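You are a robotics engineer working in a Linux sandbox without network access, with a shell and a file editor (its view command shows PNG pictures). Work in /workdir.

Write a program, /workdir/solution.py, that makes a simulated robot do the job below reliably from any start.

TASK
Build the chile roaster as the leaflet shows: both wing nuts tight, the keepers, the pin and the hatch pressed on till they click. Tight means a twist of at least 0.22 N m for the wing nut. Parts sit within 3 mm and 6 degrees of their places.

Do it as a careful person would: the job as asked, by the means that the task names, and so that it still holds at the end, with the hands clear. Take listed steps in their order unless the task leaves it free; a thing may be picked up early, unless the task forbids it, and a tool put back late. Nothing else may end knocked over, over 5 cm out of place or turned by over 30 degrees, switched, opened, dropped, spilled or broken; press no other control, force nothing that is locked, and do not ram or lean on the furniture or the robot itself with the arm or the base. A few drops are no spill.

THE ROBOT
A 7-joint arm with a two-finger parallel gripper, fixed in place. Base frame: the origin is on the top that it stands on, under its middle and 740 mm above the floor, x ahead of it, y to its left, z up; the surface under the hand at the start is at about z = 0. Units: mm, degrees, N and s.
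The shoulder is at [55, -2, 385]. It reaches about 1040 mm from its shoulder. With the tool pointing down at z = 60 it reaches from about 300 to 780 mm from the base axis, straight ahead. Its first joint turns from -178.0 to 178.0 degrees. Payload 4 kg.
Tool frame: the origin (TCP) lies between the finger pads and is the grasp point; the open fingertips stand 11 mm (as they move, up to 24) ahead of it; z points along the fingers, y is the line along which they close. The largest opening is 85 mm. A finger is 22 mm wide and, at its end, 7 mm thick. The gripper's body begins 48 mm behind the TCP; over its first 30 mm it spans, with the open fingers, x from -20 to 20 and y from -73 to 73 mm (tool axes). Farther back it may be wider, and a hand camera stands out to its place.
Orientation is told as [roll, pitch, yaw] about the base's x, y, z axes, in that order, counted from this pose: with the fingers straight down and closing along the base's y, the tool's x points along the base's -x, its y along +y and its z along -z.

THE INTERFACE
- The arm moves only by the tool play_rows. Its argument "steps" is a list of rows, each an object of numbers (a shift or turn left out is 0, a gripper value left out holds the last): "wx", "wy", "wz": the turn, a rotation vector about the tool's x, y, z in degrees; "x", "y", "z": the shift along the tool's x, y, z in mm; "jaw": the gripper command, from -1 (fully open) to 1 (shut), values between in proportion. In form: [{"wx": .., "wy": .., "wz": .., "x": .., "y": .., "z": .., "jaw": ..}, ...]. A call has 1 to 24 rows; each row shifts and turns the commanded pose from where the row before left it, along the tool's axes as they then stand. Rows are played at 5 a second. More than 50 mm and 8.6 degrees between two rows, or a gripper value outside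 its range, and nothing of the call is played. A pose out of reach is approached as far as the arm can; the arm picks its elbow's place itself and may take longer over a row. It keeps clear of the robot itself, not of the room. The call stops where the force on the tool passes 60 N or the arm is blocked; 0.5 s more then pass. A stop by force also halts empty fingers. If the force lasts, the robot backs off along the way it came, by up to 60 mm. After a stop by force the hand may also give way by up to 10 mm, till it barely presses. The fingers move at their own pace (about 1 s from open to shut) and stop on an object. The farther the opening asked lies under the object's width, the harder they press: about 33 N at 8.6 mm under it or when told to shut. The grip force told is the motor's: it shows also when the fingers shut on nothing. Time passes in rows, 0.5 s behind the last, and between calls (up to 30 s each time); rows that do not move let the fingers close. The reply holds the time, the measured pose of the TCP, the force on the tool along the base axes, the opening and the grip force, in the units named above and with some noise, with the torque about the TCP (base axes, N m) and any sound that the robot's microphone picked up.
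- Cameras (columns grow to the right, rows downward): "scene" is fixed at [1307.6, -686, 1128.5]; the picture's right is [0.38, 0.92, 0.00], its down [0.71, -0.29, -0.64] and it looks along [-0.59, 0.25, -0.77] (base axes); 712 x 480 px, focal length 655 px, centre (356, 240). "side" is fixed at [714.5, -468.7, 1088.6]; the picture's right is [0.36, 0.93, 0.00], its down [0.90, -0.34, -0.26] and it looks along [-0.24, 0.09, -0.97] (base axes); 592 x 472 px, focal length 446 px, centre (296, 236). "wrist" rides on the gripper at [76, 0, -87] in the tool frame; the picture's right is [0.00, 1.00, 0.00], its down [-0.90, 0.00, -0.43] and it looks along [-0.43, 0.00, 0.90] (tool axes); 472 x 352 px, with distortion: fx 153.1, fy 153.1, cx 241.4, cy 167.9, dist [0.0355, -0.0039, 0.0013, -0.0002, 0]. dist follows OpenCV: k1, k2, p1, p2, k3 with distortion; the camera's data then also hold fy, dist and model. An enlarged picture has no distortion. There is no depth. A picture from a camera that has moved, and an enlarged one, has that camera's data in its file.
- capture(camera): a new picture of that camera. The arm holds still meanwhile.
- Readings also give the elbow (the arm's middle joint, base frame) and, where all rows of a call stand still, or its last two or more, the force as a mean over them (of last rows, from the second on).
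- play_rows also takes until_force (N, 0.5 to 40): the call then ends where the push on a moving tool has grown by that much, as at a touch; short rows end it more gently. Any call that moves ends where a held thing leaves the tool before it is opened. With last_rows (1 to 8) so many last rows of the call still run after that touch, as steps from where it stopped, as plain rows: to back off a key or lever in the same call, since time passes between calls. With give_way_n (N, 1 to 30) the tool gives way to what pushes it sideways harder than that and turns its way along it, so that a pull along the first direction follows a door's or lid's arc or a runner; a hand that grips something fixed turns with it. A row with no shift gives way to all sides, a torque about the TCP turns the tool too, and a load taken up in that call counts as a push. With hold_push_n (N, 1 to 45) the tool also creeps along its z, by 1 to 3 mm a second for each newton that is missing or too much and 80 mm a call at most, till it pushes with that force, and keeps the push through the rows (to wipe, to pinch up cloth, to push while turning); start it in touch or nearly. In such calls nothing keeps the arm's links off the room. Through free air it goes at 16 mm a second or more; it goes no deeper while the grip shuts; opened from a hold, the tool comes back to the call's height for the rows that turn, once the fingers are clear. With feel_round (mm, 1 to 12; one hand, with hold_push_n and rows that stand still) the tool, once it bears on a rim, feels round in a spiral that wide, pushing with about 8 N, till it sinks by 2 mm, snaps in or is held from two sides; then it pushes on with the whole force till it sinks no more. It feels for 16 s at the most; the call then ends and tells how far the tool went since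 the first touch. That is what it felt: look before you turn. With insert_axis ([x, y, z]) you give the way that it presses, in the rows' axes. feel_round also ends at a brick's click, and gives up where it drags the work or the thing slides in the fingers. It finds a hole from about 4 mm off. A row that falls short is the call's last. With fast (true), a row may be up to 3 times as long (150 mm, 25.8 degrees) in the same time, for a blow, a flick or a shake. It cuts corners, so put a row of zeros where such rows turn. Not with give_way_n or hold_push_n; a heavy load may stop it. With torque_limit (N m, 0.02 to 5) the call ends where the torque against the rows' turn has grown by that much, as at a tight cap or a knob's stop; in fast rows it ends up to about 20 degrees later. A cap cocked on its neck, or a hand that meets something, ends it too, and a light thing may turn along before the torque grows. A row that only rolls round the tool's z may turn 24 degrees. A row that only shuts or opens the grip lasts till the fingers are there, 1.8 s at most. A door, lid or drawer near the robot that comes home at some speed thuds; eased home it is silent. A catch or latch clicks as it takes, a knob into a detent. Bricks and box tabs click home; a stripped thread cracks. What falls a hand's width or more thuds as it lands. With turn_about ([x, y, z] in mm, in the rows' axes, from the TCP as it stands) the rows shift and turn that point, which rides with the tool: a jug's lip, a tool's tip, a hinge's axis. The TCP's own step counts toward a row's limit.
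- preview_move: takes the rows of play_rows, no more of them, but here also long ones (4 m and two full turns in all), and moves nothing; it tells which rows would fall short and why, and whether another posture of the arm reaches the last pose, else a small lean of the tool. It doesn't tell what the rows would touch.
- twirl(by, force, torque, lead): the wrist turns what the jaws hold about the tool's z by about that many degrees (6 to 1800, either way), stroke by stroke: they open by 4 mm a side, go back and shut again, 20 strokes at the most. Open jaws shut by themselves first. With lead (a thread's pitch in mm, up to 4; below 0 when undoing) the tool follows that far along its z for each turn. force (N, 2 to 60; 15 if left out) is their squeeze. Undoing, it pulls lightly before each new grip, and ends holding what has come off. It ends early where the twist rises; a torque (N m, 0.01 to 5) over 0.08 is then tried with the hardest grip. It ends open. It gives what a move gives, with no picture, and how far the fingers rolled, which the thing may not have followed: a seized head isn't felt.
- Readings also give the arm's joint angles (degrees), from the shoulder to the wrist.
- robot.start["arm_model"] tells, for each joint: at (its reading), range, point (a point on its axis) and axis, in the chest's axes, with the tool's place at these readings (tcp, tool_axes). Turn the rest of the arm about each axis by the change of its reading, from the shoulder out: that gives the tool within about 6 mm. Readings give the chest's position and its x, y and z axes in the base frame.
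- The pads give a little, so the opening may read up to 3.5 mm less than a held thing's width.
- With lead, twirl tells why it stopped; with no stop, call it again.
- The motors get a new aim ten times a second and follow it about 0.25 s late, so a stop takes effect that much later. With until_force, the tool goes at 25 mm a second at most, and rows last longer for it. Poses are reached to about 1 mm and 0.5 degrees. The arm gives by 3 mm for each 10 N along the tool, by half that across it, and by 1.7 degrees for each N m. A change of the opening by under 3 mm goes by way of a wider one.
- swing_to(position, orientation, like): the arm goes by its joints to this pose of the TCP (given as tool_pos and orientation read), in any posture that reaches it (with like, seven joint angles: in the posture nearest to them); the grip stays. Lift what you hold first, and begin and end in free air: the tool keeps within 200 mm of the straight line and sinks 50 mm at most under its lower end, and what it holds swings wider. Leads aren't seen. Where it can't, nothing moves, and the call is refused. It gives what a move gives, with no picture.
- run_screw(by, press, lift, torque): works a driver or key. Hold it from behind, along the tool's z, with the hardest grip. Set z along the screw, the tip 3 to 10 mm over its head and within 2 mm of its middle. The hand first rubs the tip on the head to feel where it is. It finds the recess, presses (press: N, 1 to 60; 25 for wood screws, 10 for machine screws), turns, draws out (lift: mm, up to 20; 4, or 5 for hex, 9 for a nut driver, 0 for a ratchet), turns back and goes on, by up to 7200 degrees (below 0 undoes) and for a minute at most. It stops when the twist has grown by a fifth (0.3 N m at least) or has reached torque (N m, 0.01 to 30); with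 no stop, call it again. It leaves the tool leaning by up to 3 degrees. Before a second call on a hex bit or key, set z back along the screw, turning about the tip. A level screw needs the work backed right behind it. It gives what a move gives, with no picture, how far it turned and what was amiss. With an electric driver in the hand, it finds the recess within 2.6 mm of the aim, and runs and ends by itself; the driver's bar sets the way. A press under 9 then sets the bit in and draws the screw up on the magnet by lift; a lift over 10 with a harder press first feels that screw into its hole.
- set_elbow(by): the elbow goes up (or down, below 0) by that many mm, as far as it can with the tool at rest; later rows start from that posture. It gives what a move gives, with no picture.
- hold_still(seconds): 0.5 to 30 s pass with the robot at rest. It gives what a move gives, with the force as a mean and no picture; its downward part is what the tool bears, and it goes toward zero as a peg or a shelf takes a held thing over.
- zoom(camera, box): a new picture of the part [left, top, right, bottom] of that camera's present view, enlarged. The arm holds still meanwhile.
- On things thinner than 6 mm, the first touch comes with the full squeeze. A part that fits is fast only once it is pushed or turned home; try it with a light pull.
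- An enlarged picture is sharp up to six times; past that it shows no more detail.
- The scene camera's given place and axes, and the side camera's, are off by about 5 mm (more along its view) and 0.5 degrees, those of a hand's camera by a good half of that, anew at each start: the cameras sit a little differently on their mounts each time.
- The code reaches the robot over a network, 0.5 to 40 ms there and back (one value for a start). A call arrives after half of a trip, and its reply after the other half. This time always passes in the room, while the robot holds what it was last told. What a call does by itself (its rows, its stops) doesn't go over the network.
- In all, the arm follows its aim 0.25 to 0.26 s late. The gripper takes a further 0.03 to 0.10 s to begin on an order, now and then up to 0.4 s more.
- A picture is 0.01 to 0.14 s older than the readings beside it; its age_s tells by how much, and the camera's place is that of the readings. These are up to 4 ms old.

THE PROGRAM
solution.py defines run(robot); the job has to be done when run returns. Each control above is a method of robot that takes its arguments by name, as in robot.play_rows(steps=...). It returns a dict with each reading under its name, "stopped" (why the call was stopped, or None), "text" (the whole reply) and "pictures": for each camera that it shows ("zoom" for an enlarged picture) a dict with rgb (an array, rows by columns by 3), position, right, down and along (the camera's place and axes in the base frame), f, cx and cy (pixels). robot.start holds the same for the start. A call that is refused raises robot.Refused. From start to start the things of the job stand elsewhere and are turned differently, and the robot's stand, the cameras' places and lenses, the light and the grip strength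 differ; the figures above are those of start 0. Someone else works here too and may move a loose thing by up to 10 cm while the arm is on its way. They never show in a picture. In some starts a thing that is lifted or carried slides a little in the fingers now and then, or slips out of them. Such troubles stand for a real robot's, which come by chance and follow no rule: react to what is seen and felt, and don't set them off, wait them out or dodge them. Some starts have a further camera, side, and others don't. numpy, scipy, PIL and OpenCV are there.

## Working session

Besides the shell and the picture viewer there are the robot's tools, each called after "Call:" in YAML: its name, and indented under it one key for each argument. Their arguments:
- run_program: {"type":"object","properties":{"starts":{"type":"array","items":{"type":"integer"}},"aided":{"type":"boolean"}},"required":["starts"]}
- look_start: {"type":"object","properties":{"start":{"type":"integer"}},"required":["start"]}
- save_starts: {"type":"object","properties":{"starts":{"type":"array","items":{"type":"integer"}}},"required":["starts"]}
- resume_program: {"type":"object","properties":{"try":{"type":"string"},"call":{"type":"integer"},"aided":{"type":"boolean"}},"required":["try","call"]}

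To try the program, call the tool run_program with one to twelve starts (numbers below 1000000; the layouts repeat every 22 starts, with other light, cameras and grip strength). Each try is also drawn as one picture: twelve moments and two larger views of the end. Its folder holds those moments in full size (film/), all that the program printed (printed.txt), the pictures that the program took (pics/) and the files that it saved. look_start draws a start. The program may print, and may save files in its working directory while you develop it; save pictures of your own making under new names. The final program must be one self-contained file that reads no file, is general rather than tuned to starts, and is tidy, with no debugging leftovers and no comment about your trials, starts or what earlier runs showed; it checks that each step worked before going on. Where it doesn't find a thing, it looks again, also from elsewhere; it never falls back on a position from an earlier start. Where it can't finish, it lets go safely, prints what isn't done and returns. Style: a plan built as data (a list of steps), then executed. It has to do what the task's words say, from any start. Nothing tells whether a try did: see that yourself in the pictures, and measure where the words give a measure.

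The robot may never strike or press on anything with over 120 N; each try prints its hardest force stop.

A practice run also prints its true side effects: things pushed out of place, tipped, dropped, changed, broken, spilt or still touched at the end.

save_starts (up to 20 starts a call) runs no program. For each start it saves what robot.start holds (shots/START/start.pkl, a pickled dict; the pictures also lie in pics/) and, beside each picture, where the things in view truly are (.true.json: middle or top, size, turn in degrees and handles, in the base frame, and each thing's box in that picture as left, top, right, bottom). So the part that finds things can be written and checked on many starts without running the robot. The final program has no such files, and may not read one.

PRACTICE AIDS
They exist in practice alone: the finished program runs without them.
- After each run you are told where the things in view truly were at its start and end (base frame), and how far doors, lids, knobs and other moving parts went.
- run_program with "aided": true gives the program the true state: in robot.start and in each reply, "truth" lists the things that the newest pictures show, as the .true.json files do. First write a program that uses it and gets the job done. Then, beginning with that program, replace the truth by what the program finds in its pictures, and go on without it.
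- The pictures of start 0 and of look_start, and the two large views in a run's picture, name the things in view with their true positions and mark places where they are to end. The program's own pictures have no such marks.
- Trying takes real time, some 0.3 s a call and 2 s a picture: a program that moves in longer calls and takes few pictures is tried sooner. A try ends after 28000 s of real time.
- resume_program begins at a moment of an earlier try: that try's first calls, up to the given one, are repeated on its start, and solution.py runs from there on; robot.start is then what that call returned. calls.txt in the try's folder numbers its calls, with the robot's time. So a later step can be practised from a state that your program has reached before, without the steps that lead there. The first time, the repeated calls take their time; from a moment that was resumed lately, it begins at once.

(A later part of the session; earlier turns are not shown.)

View /tmp/a.png

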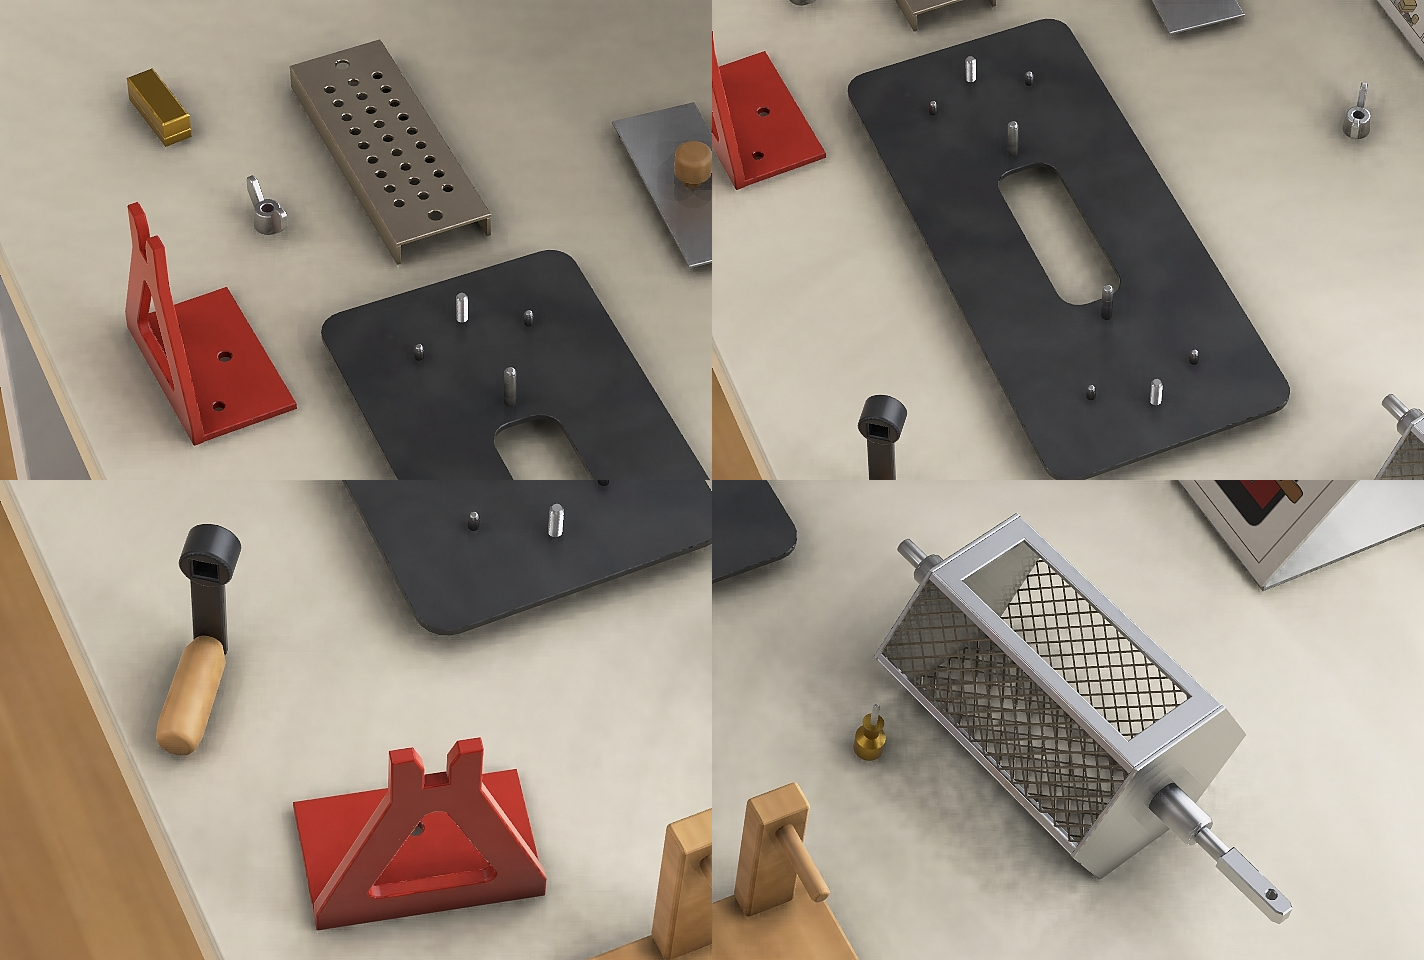

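View /tmp/b.png

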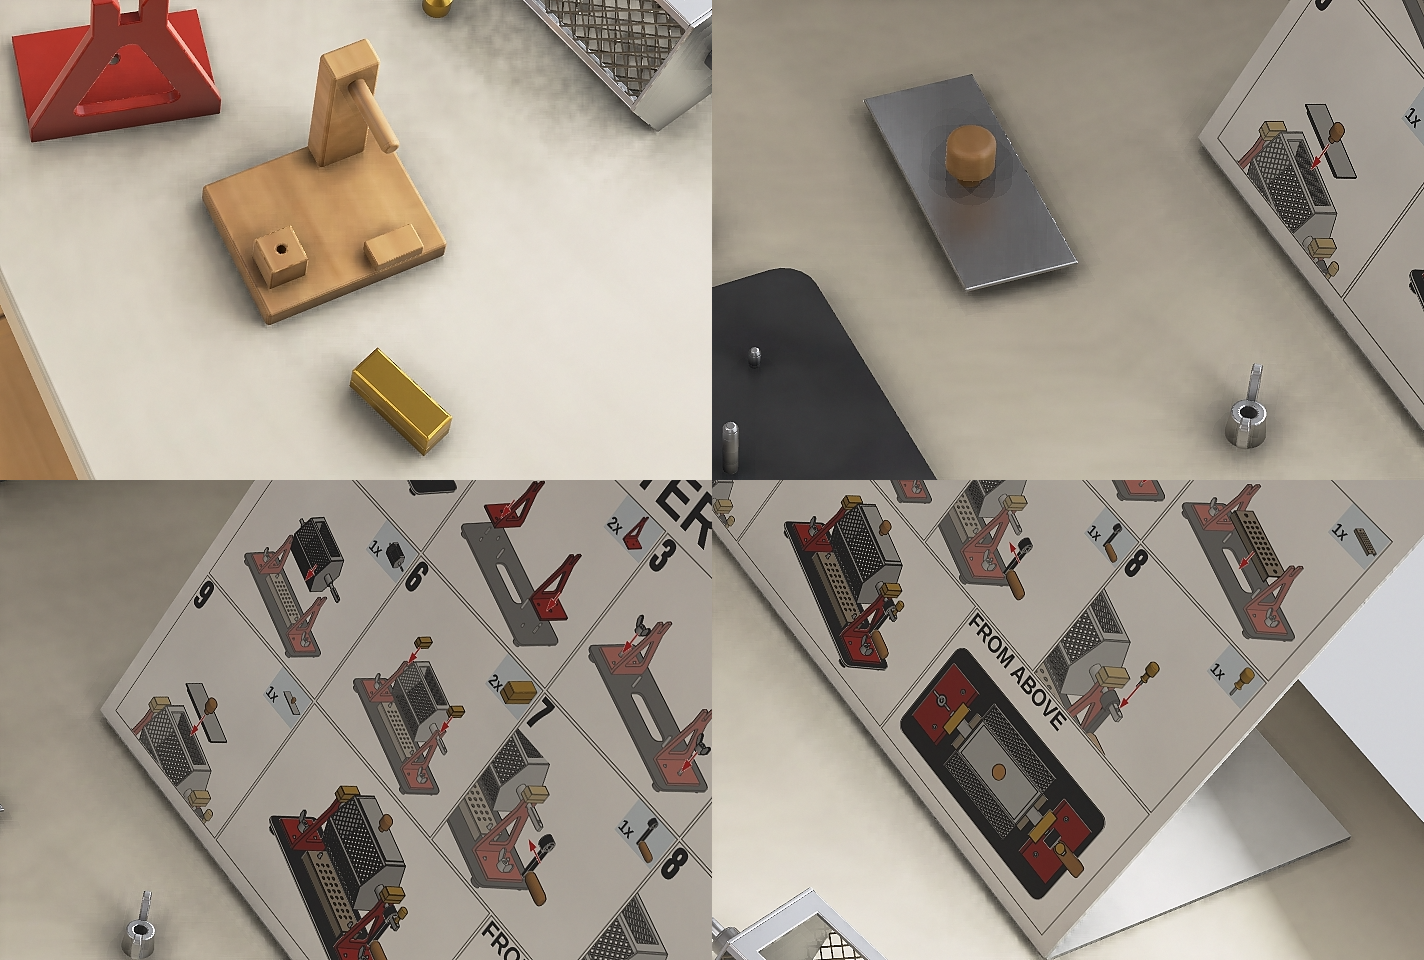

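View /tmp/c.png

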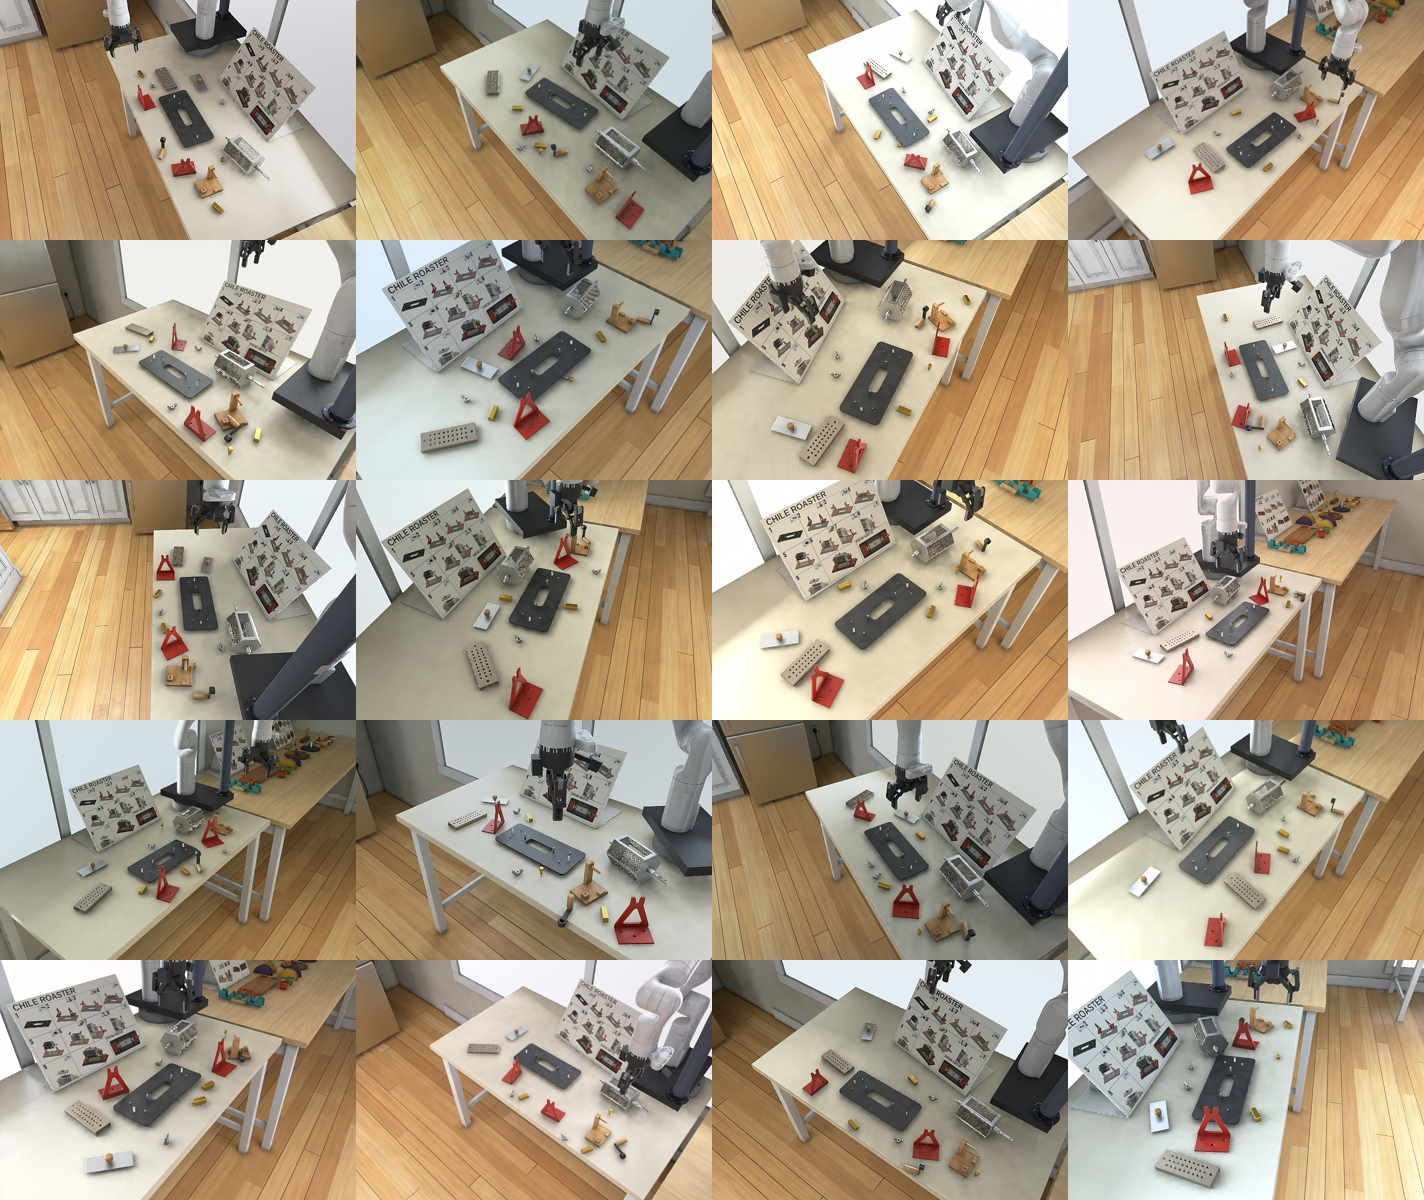

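```bash
cd /workdir; cat > /tmp/t.py <<'EOF'
import pickle, json, numpy as np, glob
rows={}
for i in range(20):
    s=pickle.load(open(f'shots/{i}/start.pkl','rb'))
    th={}
    for f in glob.glob(f'shots/{i}/pics/*.true.json'):
        for t in json.load(open(f))['things']:
            th[(t['name'],tuple(t['centre']))]=t
    print(i, s['tool_pos'], s['orientation'], s['chest position'], list(s['pictures']), [(k,p['rgb'].shape[:2],round(p['f']),p['position'].tolist()) for k,p in s['pictures'].items() if k!='wrist'], s['pictures']['wrist']['f'], s['pictures']['wrist']['rgb'].shape,len(th))
    for k,t in th.items(): rows.setdefault(t['name'],[]).append((i,t))
for n,l in rows.items():
    print(n)
    print('; '.join(f"{i}:{[int(c) for c in t['centre']]} y{t['yaw']:.0f} t{t['tilt']}"+(f" {t['size']}" if t['size']!=l[0][1]['size'] else '') for i,t in l))
EOF
python3 /tmp/t.py
```

```text
0 [253.2, -466.1, 275.5] [0.0, 0.0, 0.1] [-0.1, 0.1, 384.8] ['scene', 'wrist', 'side'] [('scene', (480, 712), 655, [1307.6, -686.0, 1128.5]), ('side', (472, 592), 446, [714.5, -468.7, 1088.6])] 153.1 (352, 472, 3) 12
1 [386.6, 268.3, 304.2] [0.0, 0.0, 0.0] [-0.1, -0.0, 384.7] ['scene', 'wrist', 'side'] [('scene', (480, 712), 545, [-76.3, 874.5, 883.2]), ('side', (472, 592), 648, [371.6, 784.3, 1432.0])] 153.1 (352, 472, 3) 14
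2 [542.8, 30.2, 289.9] [0.0, 0.0, 0.0] [-0.1, 0.1, 384.9] ['scene', 'wrist', 'side'] [('scene', (480, 712), 647, [-309.0, 850.4, 1224.9]), ('side', (472, 592), 484, [497.8, 473.4, 1138.4])] 153.1 (352, 472, 3) 13
3 [186.0, 513.7, 244.7] [0.0, 0.0, 0.0] [0.3, 0.0, 384.7] ['scene', 'wrist', 'side'] [('scene', (480, 712), 659, [1165.5, 905.1, 1116.1]), ('side', (472, 592), 609, [376.9, 663.8, 1102.7])] 153.1 (352, 472, 3) 13
4 [517.1, -166.7, 352.1] [0.0, 0.0, 0.0] [0.1, 0.1, 384.7] ['scene', 'wrist', 'side'] [('scene', (480, 712), 480, [-80.6, 813.1, 633.9]), ('side', (472, 592), 405, [374.5, 512.7, 1068.0])] 153.1 (352, 472, 3) 13
5 [303.7, 337.0, 325.3] [0.0, 0.0, 0.0] [0.1, 0.0, 384.8] ['scene', 'wrist', 'side'] [('scene', (480, 712), 648, [896.7, 841.5, 828.5]), ('side', (472, 592), 537, [413.6, 578.9, 1099.5])] 153.1 (352, 472, 3) 14
6 [514.9, 173.6, 252.6] [0.0, 0.0, 0.0] [0.0, 0.0, 384.8] ['scene', 'wrist', 'side'] [('scene', (480, 712), 625, [939.9, 702.2, 897.0]), ('side', (472, 592), 446, [243.6, 442.9, 1129.9])] 153.1 (352, 472, 3) 13
7 [530.5, -117.9, 327.8] [0.0, 0.0, 0.0] [0.2, -0.0, 384.6] ['scene', 'wrist', 'side'] [('scene', (480, 712), 477, [296.8, 533.6, 917.3]), ('side', (472, 592), 648, [922.4, 110.9, 1396.3])] 153.1 (352, 472, 3) 13
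8 [478.6, 255.1, 336.4] [0.0, 0.0, 0.0] [0.1, 0.1, 384.7] ['scene', 'wrist', 'side'] [('scene', (480, 712), 462, [-230.4, 413.8, 785.3]), ('side', (472, 592), 456, [380.4, 567.2, 1051.1])] 153.1 (352, 472, 3) 13
9 [86.9, 482.9, 253.5] [0.0, 0.0, 0.0] [0.1, 0.1, 384.9] ['scene', 'wrist', 'side'] [('scene', (480, 712), 561, [517.0, 1165.3, 709.3]), ('side', (472, 592), 541, [59.1, 694.5, 1071.8])] 153.1 (352, 472, 3) 14
10 [194.0, 416.7, 351.5] [0.0, 0.0, 0.0] [0.0, -0.1, 384.7] ['scene', 'wrist', 'side'] [('scene', (480, 712), 659, [817.1, 826.4, 923.9]), ('side', (472, 592), 648, [426.1, 843.9, 1430.3])] 153.1 (352, 472, 3) 13
11 [423.0, 342.0, 278.2] [0.0, 0.0, 0.0] [-0.1, -0.0, 384.9] ['scene', 'wrist', 'side'] [('scene', (480, 712), 659, [1398.3, 973.7, 814.0]), ('side', (472, 592), 648, [337.2, 935.6, 1405.6])] 153.1 (352, 472, 3) 13
12 [154.4, 441.3, 335.1] [0.0, 0.0, 0.0] [0.1, 0.0, 385.0] ['scene', 'wrist', 'side'] [('scene', (480, 712), 659, [1393.7, 1001.4, 824.6]), ('side', (472, 592), 648, [493.2, 764.1, 1389.5])] 153.1 (352, 472, 3) 13
13 [503.4, 222.0, 319.2] [0.0, 0.0, 0.0] [0.4, -0.0, 384.9] ['scene', 'wrist', 'side'] [('scene', (480, 712), 655, [606.1, 880.0, 693.2]), ('side', (472, 592), 648, [790.9, 444.7, 1438.6])] 153.1 (352, 472, 3) 13
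14 [406.2, 361.1, 260.6] [0.0, 0.0, 0.0] [0.1, -0.1, 384.9] ['scene', 'wrist', 'side'] [('scene', (480, 712), 541, [-223.6, 785.4, 817.7]), ('side', (472, 592), 526, [371.0, 828.4, 1073.9])] 153.1 (352, 472, 3) 14
15 [492.4, -59.0, 324.3] [0.0, 0.0, 0.0] [-0.1, -0.1, 384.8] ['scene', 'wrist', 'side'] [('scene', (480, 712), 570, [997.4, 674.1, 877.7]), ('side', (472, 592), 476, [325.0, 459.5, 1105.5])] 153.1 (352, 472, 3) 13
16 [378.4, 350.2, 254.5] [0.0, 0.0, 0.0] [-0.1, 0.1, 385.0] ['scene', 'wrist', 'side'] [('scene', (480, 712), 588, [1095.6, 866.8, 612.1]), ('side', (472, 592), 526, [509.2, 621.2, 1053.7])] 153.1 (352, 472, 3) 14
17 [49.8, 456.8, 350.5] [-0.1, 0.0, 0.0] [0.1, 0.0, 384.7] ['scene', 'wrist', 'side'] [('scene', (480, 712), 659, [-167.3, 1158.5, 1126.2]), ('side', (472, 592), 397, [684.6, 663.2, 1080.0])] 153.1 (352, 472, 3) 13
18 [455.4, 77.5, 352.0] [0.0, 0.0, 0.0] [-0.1, -0.1, 384.7] ['scene', 'wrist', 'side'] [('scene', (480, 712), 597, [58.9, 915.7, 973.3]), ('side', (472, 592), 648, [443.9, 795.6, 1475.7])] 153.1 (352, 472, 3) 13
19 [306.6, 448.7, 253.4] [0.0, 0.0, 0.0] [0.0, 0.0, 384.7] ['scene', 'wrist', 'side'] [('scene', (480, 712), 608, [1146.9, 546.1, 671.4]), ('side', (472, 592), 507, [341.8, 543.8, 1073.7])] 153.1 (352, 472, 3) 13
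roaster base
0:[460, -285, 19] y0 t0; 1:[484, 278, 19] y10 t0; 2:[393, 393, 19] y-179 t0; 3:[445, 370, 19] y176 t0; 4:[494, 308, 19] y-178 t0; 5:[390, 385, 19] y180 t0; 6:[466, 406, 19] y-175 t0; 7:[513, -39, 19] y135 t0; 8:[440, 285, 19] y180 t0; 9:[180, 513, 19] y-135 t0; 10:[405, 349, 19] y-177 t0; 11:[386, 366, 19] y178 t0; 12:[521, 237, 19] y177 t0; 13:[513, -39, 19] y135 t0; 14:[440, 385, 19] y180 t0; 15:[557, 180, 19] y-177 t0; 16:[501, 385, 19] y-180 t0; 17:[499, 314, 19] y-179 t0; 18:[479, 406, 19] y-180 t0; 19:[449, 335, 19] y-178 t0
roaster upright
0:[697, -395, 56] y167 t0; 0:[304, -410, 56] y93 t0; 1:[-22, 427, 56] y-172 t0; 1:[452, 464, 56] y-27 t0; 2:[161, 454, 56] y-46 t0; 2:[658, 414, 56] y90 t0; 3:[205, 427, 56] y-117 t0; 3:[778, 337, 56] y58 t0; 4:[232, 431, 56] y-90 t0; 4:[635, 147, 56] y-146 t0; 5:[417, 247, 56] y-76 t0; 5:[573, 502, 56] y85 t0; 6:[223, 534, 56] y105 t0; 6:[726, 466, 56] y-81 t0; 7:[487, 209, 56] y9 t0; 7:[665, -29, 56] y-133 t0; 8:[208, 396, 56] y-155 t0; 8:[617, 420, 56] y178 t0; 9:[-7, 364, 56] y102 t0; 9:[389, 841, 56] y129 t0; 10:[157, 501, 56] y-57 t0; 10:[706, 450, 56] y114 t0; 11:[167, 344, 56] y-27 t0; 11:[757, 352, 56] y-76 t0; 12:[268, 319, 56] y65 t0; 12:[671, 385, 56] y105 t0; 13:[304, 352, 56] y87 t0; 13:[674, -196, 56] y-24 t0; 14:[176, 494, 56] y145 t0; 14:[701, 397, 56] y-54 t0; 15:[506, 353, 56] y123 t0; 15:[808, 392, 56] y-56 t0; 16:[253, 491, 56] y88 t0; 16:[583, 253, 56] y-116 t0; 17:[306, 503, 56] y-83 t0; 17:[579, 466, 56] y10 t0; 18:[218, 484, 56] y119 t0; 18:[732, 502, 56] y-5 t0; 19:[194, 341, 56] y174 t0; 19:[667, 355, 56] y9 t0
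flame spreader
0:[198, -271, 8] y1 t0; 1:[771, 443, 8] y147 t0; 2:[697, 323, 8] y-167 t0; 3:[667, 268, 8] y81 t0; 4:[880, 211, 8] y-166 t0; 5:[766, 372, 8] y-32 t0; 6:[730, 365, 8] y178 t0; 7:[613, -319, 8] y-130 t0; 8:[767, 349, 8] y173 t0; 9:[464, 690, 8] y89 t0; 10:[703, 336, 8] y-171 t0; 11:[611, 226, 8] y-16 t0; 12:[865, 191, 8] y-170 t0; 13:[775, -249, 8] y40 t0; 14:[826, 361, 8] y110 t0; 15:[638, 374, 8] y84 t0; 16:[722, 284, 8] y85 t0; 17:[807, 430, 8] y38 t0; 18:[742, 358, 8] y174 t0; 19:[758, 318, 8] y-98 t0
mesh drum
0:[770, -159, 46] y13 t0; 1:[145, 292, 46] y-178 t0; 2:[81, 272, 46] y176 t0; 3:[118, 262, 46] y179 t0; 4:[298, 148, 46] y175 t0; 5:[70, 271, 46] y-171 t0; 6:[117, 289, 46] y-171 t0; 7:[208, 106, 46] y126 t0; 8:[262, 134, 46] y0 t0; 9:[200, 335, 46] y-136 t0; 10:[67, 279, 46] y176 t0; 11:[252, 199, 46] y5 t0; 12:[208, 147, 46] y-179 t0; 13:[220, 109, 46] y117 t0; 14:[153, 267, 46] y178 t0; 15:[233, 173, 46] y174 t0; 16:[199, 263, 46] y-176 t0; 17:[123, 267, 46] y176 t0; 18:[113, 281, 46] y172 t0; 19:[219, 208, 46] y-150 t0
crank
0:[593, -447, 35] y-37 t1; 1:[293, 458, 35] y-115 t1; 2:[-30, 518, 35] y-61 t1; 3:[36, 483, 35] y-68 t1; 4:[165, 373, 16] y-8 t100; 5:[-19, 502, 35] y-67 t1; 6:[154, 418, 35] y-7 t1; 7:[423, 208, 10] y-69 t87; 8:[28, 313, 35] y87 t1; 9:[-170, 259, 35] y90 t1; 10:[-72, 394, 35] y-110 t1; 11:[52, 507, 10] y-86 t87; 12:[472, 387, 35] y49 t1; 13:[468, 273, 23] y94 t90; 14:[10, 373, 35] y-27 t1; 15:[98, 442, 35] y104 t1; 16:[164, 492, 19] y-64 t94; 17:[-4, 458, 10] y-111 t87; 18:[216, 568, 35] y17 t1; 19:[97, 309, 35] y-179 t1
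wing nut
0:[445, -89, 11] y143 t0; 0:[219, -348, 11] y-169 t0; 1:[402, 558, 11] y78 t0; 1:[174, 416, 11] y-49 t0; 2:[503, 289, 11] y-13 t0; 2:[332, 251, 11] y91 t0; 3:[553, 205, 11] y108 t0; 3:[327, 484, 11] y43 t0; 4:[354, 440, 11] y70 t0; 4:[546, 109, 11] y-152 t0; 5:[325, 278, 11] y60 t0; 5:[656, 305, 11] y102 t0; 6:[449, 227, 11] y42 t0; 6:[519, 269, 11] y115 t0; 7:[617, 59, 11] y-52 t0; 7:[361, -143, 11] y-170 t0; 8:[201, 219, 11] y179 t0; 8:[383, 447, 11] y151 t0; 9:[331, 655, 11] y-70 t0; 9:[-80, 476, 11] y163 t0; 10:[193, 420, 11] y-160 t0; 10:[384, 235, 11] y-140 t0; 11:[54, 490, 11] y-157 t0; 11:[590, 441, 11] y94 t0; 12:[303, 406, 11] y-151 t0; 12:[476, 123, 11] y119 t0; 13:[593, 90, 11] y9 t0; 13:[580, -289, 11] y31 t0; 14:[348, 515, 11] y92 t0; 14:[407, 508, 11] y-162 t0; 15:[276, 291, 11] y22 t0; 15:[422, 442, 11] y-17 t0; 16:[371, 277, 11] y172 t0; 16:[661, 529, 11] y17 t0; 17:[195, 570, 11] y-6 t0; 17:[501, 547, 11] y-71 t0; 18:[318, 508, 11] y15 t0; 18:[313, 281, 11] y18 t0; 19:[479, 215, 11] y57 t0; 19:[379, 189, 11] y25 t0
axle keeper
0:[897, -348, 9] y-70 t0; 0:[120, -374, 9] y-82 t0; 1:[363, 493, 9] y133 t0; 1:[571, 449, 9] y-44 t0; 2:[296, 270, 9] y-177 t0; 2:[356, 522, 9] y-145 t0; 3:[544, 480, 9] y-96 t0; 3:[405, 181, 9] y64 t0; 4:[91, 323, 9] y-156 t0; 4:[760, 220, 9] y37 t0; 5:[161, 433, 9] y-26 t0; 5:[630, 400, 9] y-61 t0; 6:[-51, 530, 9] y-48 t0; 6:[526, 534, 9] y-175 t0; 7:[324, -51, 9] y-119 t0; 7:[829, -240, 9] y43 t0; 8:[494, 459, 9] y-121 t0; 8:[303, 432, 9] y-76 t0; 9:[111, 601, 9] y58 t0; 9:[300, 463, 9] y-130 t0; 10:[293, 470, 9] y-66 t0; 10:[436, 187, 9] y73 t0; 11:[147, 489, 9] y106 t0; 11:[415, 226, 9] y-28 t0; 12:[532, 359, 9] y-13 t0; 12:[722, 303, 9] y108 t0; 13:[363, 282, 9] y172 t0; 13:[533, -240, 9] y17 t0; 14:[296, 512, 9] y-51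 t0; 14:[452, 249, 9] y-82 t0; 15:[342, 334, 9] y-3 t0; 15:[411, 382, 9] y14 t0; 16:[384, 498, 9] y74 t0; 16:[469, 515, 9] y57 t0; 17:[98, 555, 9] y154 t0; 17:[454, 524, 9] y157 t0; 18:[488, 553, 9] y-102 t0; 18:[426, 251, 9] y-110 t0; 19:[28, 484, 9] y-48 t0; 19:[550, 448, 9] y125 t0
drum hatch
0:[284, -131, 15] y-4 t0; 1:[725, 265, 15] y115 t0; 2:[713, 173, 15] y22 t0; 3:[772, 80, 15] y173 t0; 4:[777, 359, 15] y57 t0; 5:[549, 235, 15] y-73 t0; 6:[744, 257, 15] y-78 t0; 7:[471, -202, 15] y49 t0; 8:[692, 203, 15] y162 t0; 9:[387, 514, 15] y-134 t0; 10:[718, 214, 15] y146 t0; 11:[742, 183, 15] y97 t0; 12:[747, 42, 15] y175 t0; 13:[671, -400, 15] y161 t0; 14:[600, 229, 15] y-159 t0; 15:[830, 76, 15] y-170 t0; 16:[798, 454, 15] y-43 t0; 17:[764, 236, 15] y-92 t0; 18:[756, 127, 15] y117 t0; 19:[610, 175, 15] y-152 t0
linch pin
0:[721, -237, 19] y-150 t180; 1:[335, 517, 19] y116 t0; 2:[261, 473, 19] y37 t180; 3:[220, 501, 19] y-158 t0; 4:[109, 438, 19] y-7 t0; 5:[381, 468, 7] y23 t92; 6:[343, 538, 19] y-11 t0; 7:[366, 292, 19] y83 t0; 8:[128, 329, 19] y64 t0; 9:[-96, 218, 19] y-91 t0; 10:[101, 417, 19] y175 t0; 11:[-55, 358, 19] y142 t0; 12:[323, 55, 19] y169 t0; 13:[519, 106, 19] y-120 t0; 14:[79, 504, 19] y-177 t0; 15:[78, 309, 7] y10 t92; 16:[38, 380, 19] y-121 t0; 17:[124, 359, 19] y-139 t0; 18:[40, 462, 19] y93 t0; 19:[245, 471, 7] y-72 t92
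chile roaster leaflet
1:[453, 34, 133] y176 t0; 2:[402, 25, 133] y174 t0; 4:[399, -51, 133] y178 t0; 5:[457, 40, 133] y-175 t0; 6:[422, 41, 133] y-168 t0; 7:[309, -288, 133] y135 t0; 8:[541, -64, 133] y-171 t0; 9:[422, 258, 133] y-142 t0; 11:[424, 15, 133] y-179 t0; 14:[364, 67, 133] y-179 t0; 15:[469, -54, 133] y-171 t0; 16:[486, 28, 133] y174 t0; 18:[402, 59, 133] y169 t0
crank holder
1:[95, 440, 46] y180 t0; 3:[95, 390, 46] y180 t0; 5:[45, 440, 46] y180 t0; 9:[-103, 308, 46] y-135 t0; 10:[45, 440, 46] y180 t0; 12:[145, 290, 46] y180 t0; 13:[386, 192, 46] y121 t0; 14:[65, 425, 46] y177 t0; 16:[132, 487, 46] y-145 t0; 17:[104, 470, 46] y-179 t0; 19:[58, 375, 46] y152 t0
```

```bash
cd /workdir; mkdir -p dev; cat > solution.py <<'EOF'
import numpy as np
from PIL import Image
def proj(p,X):
    d=np.array(X,float)-p['position']
    return np.array([p['cx']+p['f']*(d@p['right'])/(d@p['along']),p['cy']+p['f']*(d@p['down'])/(d@p['along'])])
def run(robot):
    def z(cam,box,name):
        r=robot.zoom(camera=cam,box=[int(b) for b in box])
        p=r['pictures']['zoom']
        Image.fromarray(p['rgb']).save(name+'.png')
    sc=robot.start['pictures']['scene']
    if abs(robot.start['tool_pos'][0]-194)<2:
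        for i,(x,y) in enumerate([(90,40),(200,15),(110,110),(220,80),(130,170),(235,140)]):
            z('scene',[x,y,x+150,y+100],f'leaf{i}')
    for t in robot.start['truth']:
        if t['name'] in('crank','linch pin'):
            u=proj(sc,t['centre'])
            z('scene',[max(u[0]-59,0),max(u[1]-40,0),min(u[0]+59,712),min(u[1]+40,480)],t['name'].replace(' ','_'))
EOF
```

```text
(no output)
```

Call:
run_program:
  starts: [10,4,5,7,13,16]
  aided: true

```text
start 10: the program ran to its end; ended at 2 s after 8 calls; force stops 0; side effects: none; picture: runs/004_start10/film.png
truly, at the start (base frame, mm): roaster base middle [405.0, 349.0, 19.0], turned -177.0 degrees; roaster upright middle [157.0, 501.0, 56.0], turned -57.0 degrees; roaster upright middle [706.0, 450.0, 56.0], turned 114.0 degrees; flame spreader middle [703.0, 336.0, 8.0], turned -171.0 degrees; mesh drum middle [67.0, 279.0, 46.0], turned 176.0 degrees; crank middle [-72.0, 394.0, 35.0], turned -110.0 degrees; wing nut middle [193.0, 420.0, 11.0], turned -160.0 degrees; axle keeper middle [293.0, 470.0, 9.0], turned -66.0 degrees; wing nut middle [384.0, 235.0, 11.0], turned -140.0 degrees; axle keeper middle [436.0, 187.0, 9.0], turned 73.0 degrees; drum hatch middle [718.0, 214.0, 15.0], turned 146.0 degrees; linch pin middle [101.0, 417.0, 19.0], turned 175.0 degrees; crank holder middle [45.0, 440.0, 46.0], turned 180.0 degrees
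truly, at the end (base frame, mm): roaster base middle [405.0, 349.0, 19.0], turned -177.0 degrees; roaster upright middle [157.0, 501.0, 56.0], turned -57.0 degrees; roaster upright middle [706.0, 450.0, 56.0], turned 114.0 degrees; flame spreader middle [703.0, 336.0, 8.0], turned -171.0 degrees; mesh drum middle [67.0, 279.0, 46.0], turned 176.0 degrees; crank middle [-72.0, 394.0, 35.0], turned -110.0 degrees; wing nut middle [193.0, 420.0, 11.0], turned -160.0 degrees; axle keeper middle [293.0, 470.0, 9.0], turned -66.0 degrees; wing nut middle [384.0, 235.0, 11.0], turned -140.0 degrees; axle keeper middle [436.0, 187.0, 9.0], turned 73.0 degrees; drum hatch middle [718.0, 214.0, 15.0], turned 146.0 degrees; linch pin middle [101.0, 417.0, 19.0], turned 175.0 degrees; crank holder middle [45.0, 440.0, 46.0], turned 180.0 degrees

start 4: the program ran to its end; ended at 0 s after 2 calls; force stops 0; side effects: none; picture: runs/004_start4/film.png
truly, at the start (base frame, mm): roaster base middle [494.0, 308.0, 19.0], turned -178.0 degrees; roaster upright middle [232.0, 431.0, 56.0], turned -90.0 degrees; roaster upright middle [635.0, 147.0, 56.0], turned -146.0 degrees; flame spreader middle [880.0, 211.0, 8.0], turned -166.0 degrees; mesh drum middle [298.0, 148.0, 46.0], turned 175.0 degrees; crank middle [165.0, 373.0, 16.0], turned -8.0 degrees; wing nut middle [354.0, 440.0, 11.0], turned 70.0 degrees; axle keeper middle [91.0, 323.0, 9.0], turned -156.0 degrees; wing nut middle [546.0, 109.0, 11.0], turned -152.0 degrees; axle keeper middle [760.0, 220.0, 9.0], turned 37.0 degrees; drum hatch middle [777.0, 359.0, 15.0], turned 57.0 degrees; linch pin middle [109.0, 438.0, 19.0], turned -7.0 degrees; chile roaster leaflet middle [399.0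, -51.0, 133.0], turned 178.0 degrees
truly, at the end (base frame, mm): roaster base middle [494.0, 308.0, 19.0], turned -178.0 degrees; roaster upright middle [232.0, 431.0, 56.0], turned -90.0 degrees; roaster upright middle [635.0, 147.0, 56.0], turned -146.0 degrees; flame spreader middle [880.0, 211.0, 8.0], turned -166.0 degrees; mesh drum middle [298.0, 148.0, 46.0], turned 175.0 degrees; crank middle [165.0, 373.0, 16.0], turned -8.0 degrees; wing nut middle [354.0, 440.0, 11.0], turned 70.0 degrees; axle keeper middle [91.0, 323.0, 9.0], turned -156.0 degrees; wing nut middle [546.0, 109.0, 11.0], turned -152.0 degrees; axle keeper middle [760.0, 220.0, 9.0], turned 37.0 degrees; drum hatch middle [777.0, 359.0, 15.0], turned 57.0 degrees; linch pin middle [109.0, 438.0, 19.0], turned -7.0 degrees; chile roaster leaflet middle [399.0, -51.0, 133.0], turned 178.0 degrees

start 5: the program ran to its end; ended at 0 s after 2 calls; force stops 0; side effects: none; picture: runs/004_start5/film.png
truly, at the start (base frame, mm): roaster base middle [390.0, 385.0, 19.0], turned 180.0 degrees; roaster upright middle [417.0, 247.0, 56.0], turned -76.0 degrees; roaster upright middle [573.0, 502.0, 56.0], turned 85.0 degrees; flame spreader middle [766.0, 372.0, 8.0], turned -32.0 degrees; mesh drum middle [70.0, 271.0, 46.0], turned -171.0 degrees; crank middle [-19.0, 502.0, 35.0], turned -67.0 degrees; wing nut middle [325.0, 278.0, 11.0], turned 60.0 degrees; axle keeper middle [161.0, 433.0, 9.0], turned -26.0 degrees; wing nut middle [656.0, 305.0, 11.0], turned 102.0 degrees; axle keeper middle [630.0, 400.0, 9.0], turned -61.0 degrees; drum hatch middle [549.0, 235.0, 15.0], turned -73.0 degrees; linch pin middle [381.0, 468.0, 7.0], turned 23.0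 degrees; chile roaster leaflet middle [457.0, 40.0, 133.0], turned -175.0 degrees; crank holder middle [45.0, 440.0, 46.0], turned 180.0 degrees
truly, at the end (base frame, mm): roaster base middle [390.0, 385.0, 19.0], turned 180.0 degrees; roaster upright middle [417.0, 247.0, 56.0], turned -76.0 degrees; roaster upright middle [573.0, 502.0, 56.0], turned 85.0 degrees; flame spreader middle [766.0, 372.0, 8.0], turned -32.0 degrees; mesh drum middle [70.0, 271.0, 46.0], turned -171.0 degrees; crank middle [-19.0, 502.0, 35.0], turned -67.0 degrees; wing nut middle [325.0, 278.0, 11.0], turned 60.0 degrees; axle keeper middle [161.0, 433.0, 9.0], turned -26.0 degrees; wing nut middle [656.0, 305.0, 11.0], turned 102.0 degrees; axle keeper middle [630.0, 400.0, 9.0], turned -61.0 degrees; drum hatch middle [549.0, 235.0, 15.0], turned -73.0 degrees; linch pin middle [381.0, 468.0, 7.0], turned 23.0 degrees; chile roaster leaflet middle [457.0, 40.0, 133.0], turned -175.0 degrees; crank holder middle [45.0, 440.0, 46.0], turned 180.0 degrees

start 7: the program ran to its end; ended at 0 s after 2 calls; force stops 0; side effects: none; picture: runs/004_start7/film.png
truly, at the start (base frame, mm): roaster base middle [513.0, -39.0, 19.0], turned 135.0 degrees; roaster upright middle [487.0, 209.0, 56.0], turned 9.0 degrees; roaster upright middle [665.0, -29.0, 56.0], turned -133.0 degrees; flame spreader middle [613.0, -319.0, 8.0], turned -130.0 degrees; mesh drum middle [208.0, 106.0, 46.0], turned 126.0 degrees; crank middle [423.0, 208.0, 10.0], turned -69.0 degrees; wing nut middle [617.0, 59.0, 11.0], turned -52.0 degrees; axle keeper middle [324.0, -51.0, 9.0], turned -119.0 degrees; wing nut middle [361.0, -143.0, 11.0], turned -170.0 degrees;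 axle keeper middle [829.0, -240.0, 9.0], turned 43.0 degrees; drum hatch middle [471.0, -202.0, 15.0], turned 49.0 degrees; linch pin middle [366.0, 292.0, 19.0], turned 83.0 degrees; chile roaster leaflet middle [309.0, -288.0, 133.0], turned 135.0 degrees
truly, at the end (base frame, mm): roaster base middle [513.0, -39.0, 19.0], turned 135.0 degrees; roaster upright middle [487.0, 209.0, 56.0], turned 9.0 degrees; roaster upright middle [665.0, -29.0, 56.0], turned -133.0 degrees; flame spreader middle [613.0, -319.0, 8.0], turned -130.0 degrees; mesh drum middle [208.0, 106.0, 46.0], turned 126.0 degrees; crank middle [423.0, 208.0, 10.0], turned -69.0 degrees; wing nut middle [617.0, 59.0, 11.0], turned -52.0 degrees; axle keeper middle [324.0, -51.0, 9.0], turned -119.0 degrees; wing nut middle [361.0, -143.0, 11.0], turned -170.0 degrees; axle keeper middle [829.0, -240.0, 9.0], turned 43.0 degrees; drum hatch middle [471.0, -202.0, 15.0], turned 49.0 degrees; linch pin middle [366.0, 292.0, 19.0], turned 83.0 degrees; chile roaster leaflet middle [309.0, -288.0, 133.0], turned 135.0 degrees

start 13: the program ran to its end; ended at 0 s after 2 calls; force stops 0; side effects: none; picture: runs/004_start13/film.png
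truly, at the start (base frame, mm): roaster base middle [513.0, -39.0, 19.0], turned 135.0 degrees; roaster upright middle [304.0, 352.0, 56.0], turned 87.0 degrees; roaster upright middle [674.0, -196.0, 56.0], turned -24.0 degrees; flame spreader middle [775.0, -249.0, 8.0], turned 40.0 degrees; mesh drum middle [220.0, 109.0, 46.0], turned 117.0 degrees; crank middle [468.0, 273.0, 23.0], turned 94.0 degrees; wing nut middle [593.0, 90.0, 11.0], turned 9.0 degrees; axle keeper middle [363.0, 282.0, 9.0], turned 172.0 degrees; wing nut middle [580.0, -289.0, 11.0], turned 31.0 degrees; axle keeper middle [533.0, -240.0, 9.0], turned 17.0 degrees; drum hatch middle [671.0, -400.0, 15.0], turned 161.0 degrees; linch pin middle [519.0, 106.0, 19.0], turned -120.0 degrees; crank holder middle [386.0, 192.0, 46.0], turned 121.0 degrees
truly, at the end (base frame, mm): roaster base middle [513.0, -39.0, 19.0], turned 135.0 degrees; roaster upright middle [304.0, 352.0, 56.0], turned 87.0 degrees; roaster upright middle [674.0, -196.0, 56.0], turned -24.0 degrees; flame spreader middle [775.0, -249.0, 8.0], turned 40.0 degrees; mesh drum middle [220.0, 109.0, 46.0], turned 117.0 degrees; crank middle [468.0, 273.0, 23.0], turned 94.0 degrees; wing nut middle [593.0, 90.0, 11.0], turned 9.0 degrees; axle keeper middle [363.0, 282.0, 9.0], turned 172.0 degrees; wing nut middle [580.0, -289.0, 11.0], turned 31.0 degrees; axle keeper middle [533.0, -240.0, 9.0], turned 17.0 degrees; drum hatch middle [671.0, -400.0, 15.0], turned 161.0 degrees; linch pin middle [519.0, 106.0, 19.0], turned -120.0 degrees; crank holder middle [386.0, 192.0, 46.0], turned 121.0 degrees

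start 16: the program ran to its end; ended at 0 s after 2 calls; force stops 0; side effects: none; picture: runs/004_start16/film.png
truly, at the start (base frame, mm): roaster base middle [501.0, 385.0, 19.0], turned -180.0 degrees; roaster upright middle [253.0, 491.0, 56.0], turned 88.0 degrees; roaster upright middle [583.0, 253.0, 56.0], turned -116.0 degrees; flame spreader middle [722.0, 284.0, 8.0], turned 85.0 degrees; mesh drum middle [199.0, 263.0, 46.0], turned -176.0 degrees; crank middle [164.0, 492.0, 19.0], turned -64.0 degrees; wing nut middle [371.0, 277.0, 11.0], turned 172.0 degrees; axle keeper middle [384.0, 498.0, 9.0], turned 74.0 degrees; wing nut middle [661.0, 529.0, 11.0], turned 17.0 degrees; axle keeper middle [469.0, 515.0, 9.0], turned 57.0 degrees; drum hatch middle [798.0, 454.0, 15.0], turned -43.0 degrees; linch pin middle [38.0, 380.0, 19.0], turned -121.0 degrees; crank holder middle [132.0, 487.0, 46.0], turned -145.0 degrees; chile roaster leaflet middle [486.0, 28.0, 133.0], turned 174.0 degrees
truly, at the end (base frame, mm): roaster base middle [501.0, 385.0, 19.0], turned -180.0 degrees; roaster upright middle [253.0, 491.0, 56.0], turned 88.0 degrees; roaster upright middle [583.0, 253.0, 56.0], turned -116.0 degrees; flame spreader middle [722.0, 284.0, 8.0], turned 85.0 degrees; mesh drum middle [199.0, 263.0, 46.0], turned -176.0 degrees; crank middle [164.0, 492.0, 19.0], turned -64.0 degrees; wing nut middle [371.0, 277.0, 11.0], turned 172.0 degrees; axle keeper middle [384.0, 498.0, 9.0], turned 74.0 degrees; wing nut middle [661.0, 529.0, 11.0], turned 17.0 degrees; axle keeper middle [469.0, 515.0, 9.0], turned 57.0 degrees; drum hatch middle [798.0, 454.0, 15.0], turned -43.0 degrees; linch pin middle [38.0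, 380.0, 19.0], turned -121.0 degrees; crank holder middle [132.0, 487.0, 46.0], turned -145.0 degrees; chile roaster leaflet middle [486.0, 28.0, 133.0], turned 174.0 degrees
```

```bash
cd /workdir; cat > dev/mont.py <<'EOF'
import sys
from PIL import Image, ImageDraw
def mont(files,out,cols=2,size=None,label=True):
    ims=[Image.open(f).convert('RGB') if isinstance(f,str) else Image.fromarray(f) for f in files]
    w,h=size or ims[0].size
    rows=(len(ims)+cols-1)//cols
    M=Image.new('RGB',(w*cols,h*rows))
    for i,im in enumerate(ims):
        s=min(w/im.size[0],h/im.size[1])
        im=im.resize((int(im.size[0]*s),int(im.size[1]*s)),Image.LANCZOS) if s!=1 else im
        if label:
            ImageDraw.Draw(im).text((3,3),files[i].replace('runs/','').replace('/pics','')[-34:] if isinstance(files[i],str) else str(i),fill=(255,0,255))
        M.paste(im,((i%cols)*w,(i//cols)*h))
    M.save(out)
if __name__=='__main__':
    out,cols,w,h=sys.argv[1:5]
    mont(sys.argv[5:],out,int(cols),(int(w),int(h)))
EOF
python3 dev/mont.py /tmp/a.png 2 712 480 runs/004_start10/leaf?.png; python3 dev/mont.py /tmp/b.png 4 356 240 runs/004_start*/crank.png runs/004_start*/linch_pin.png
```

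```text
(no output)
```

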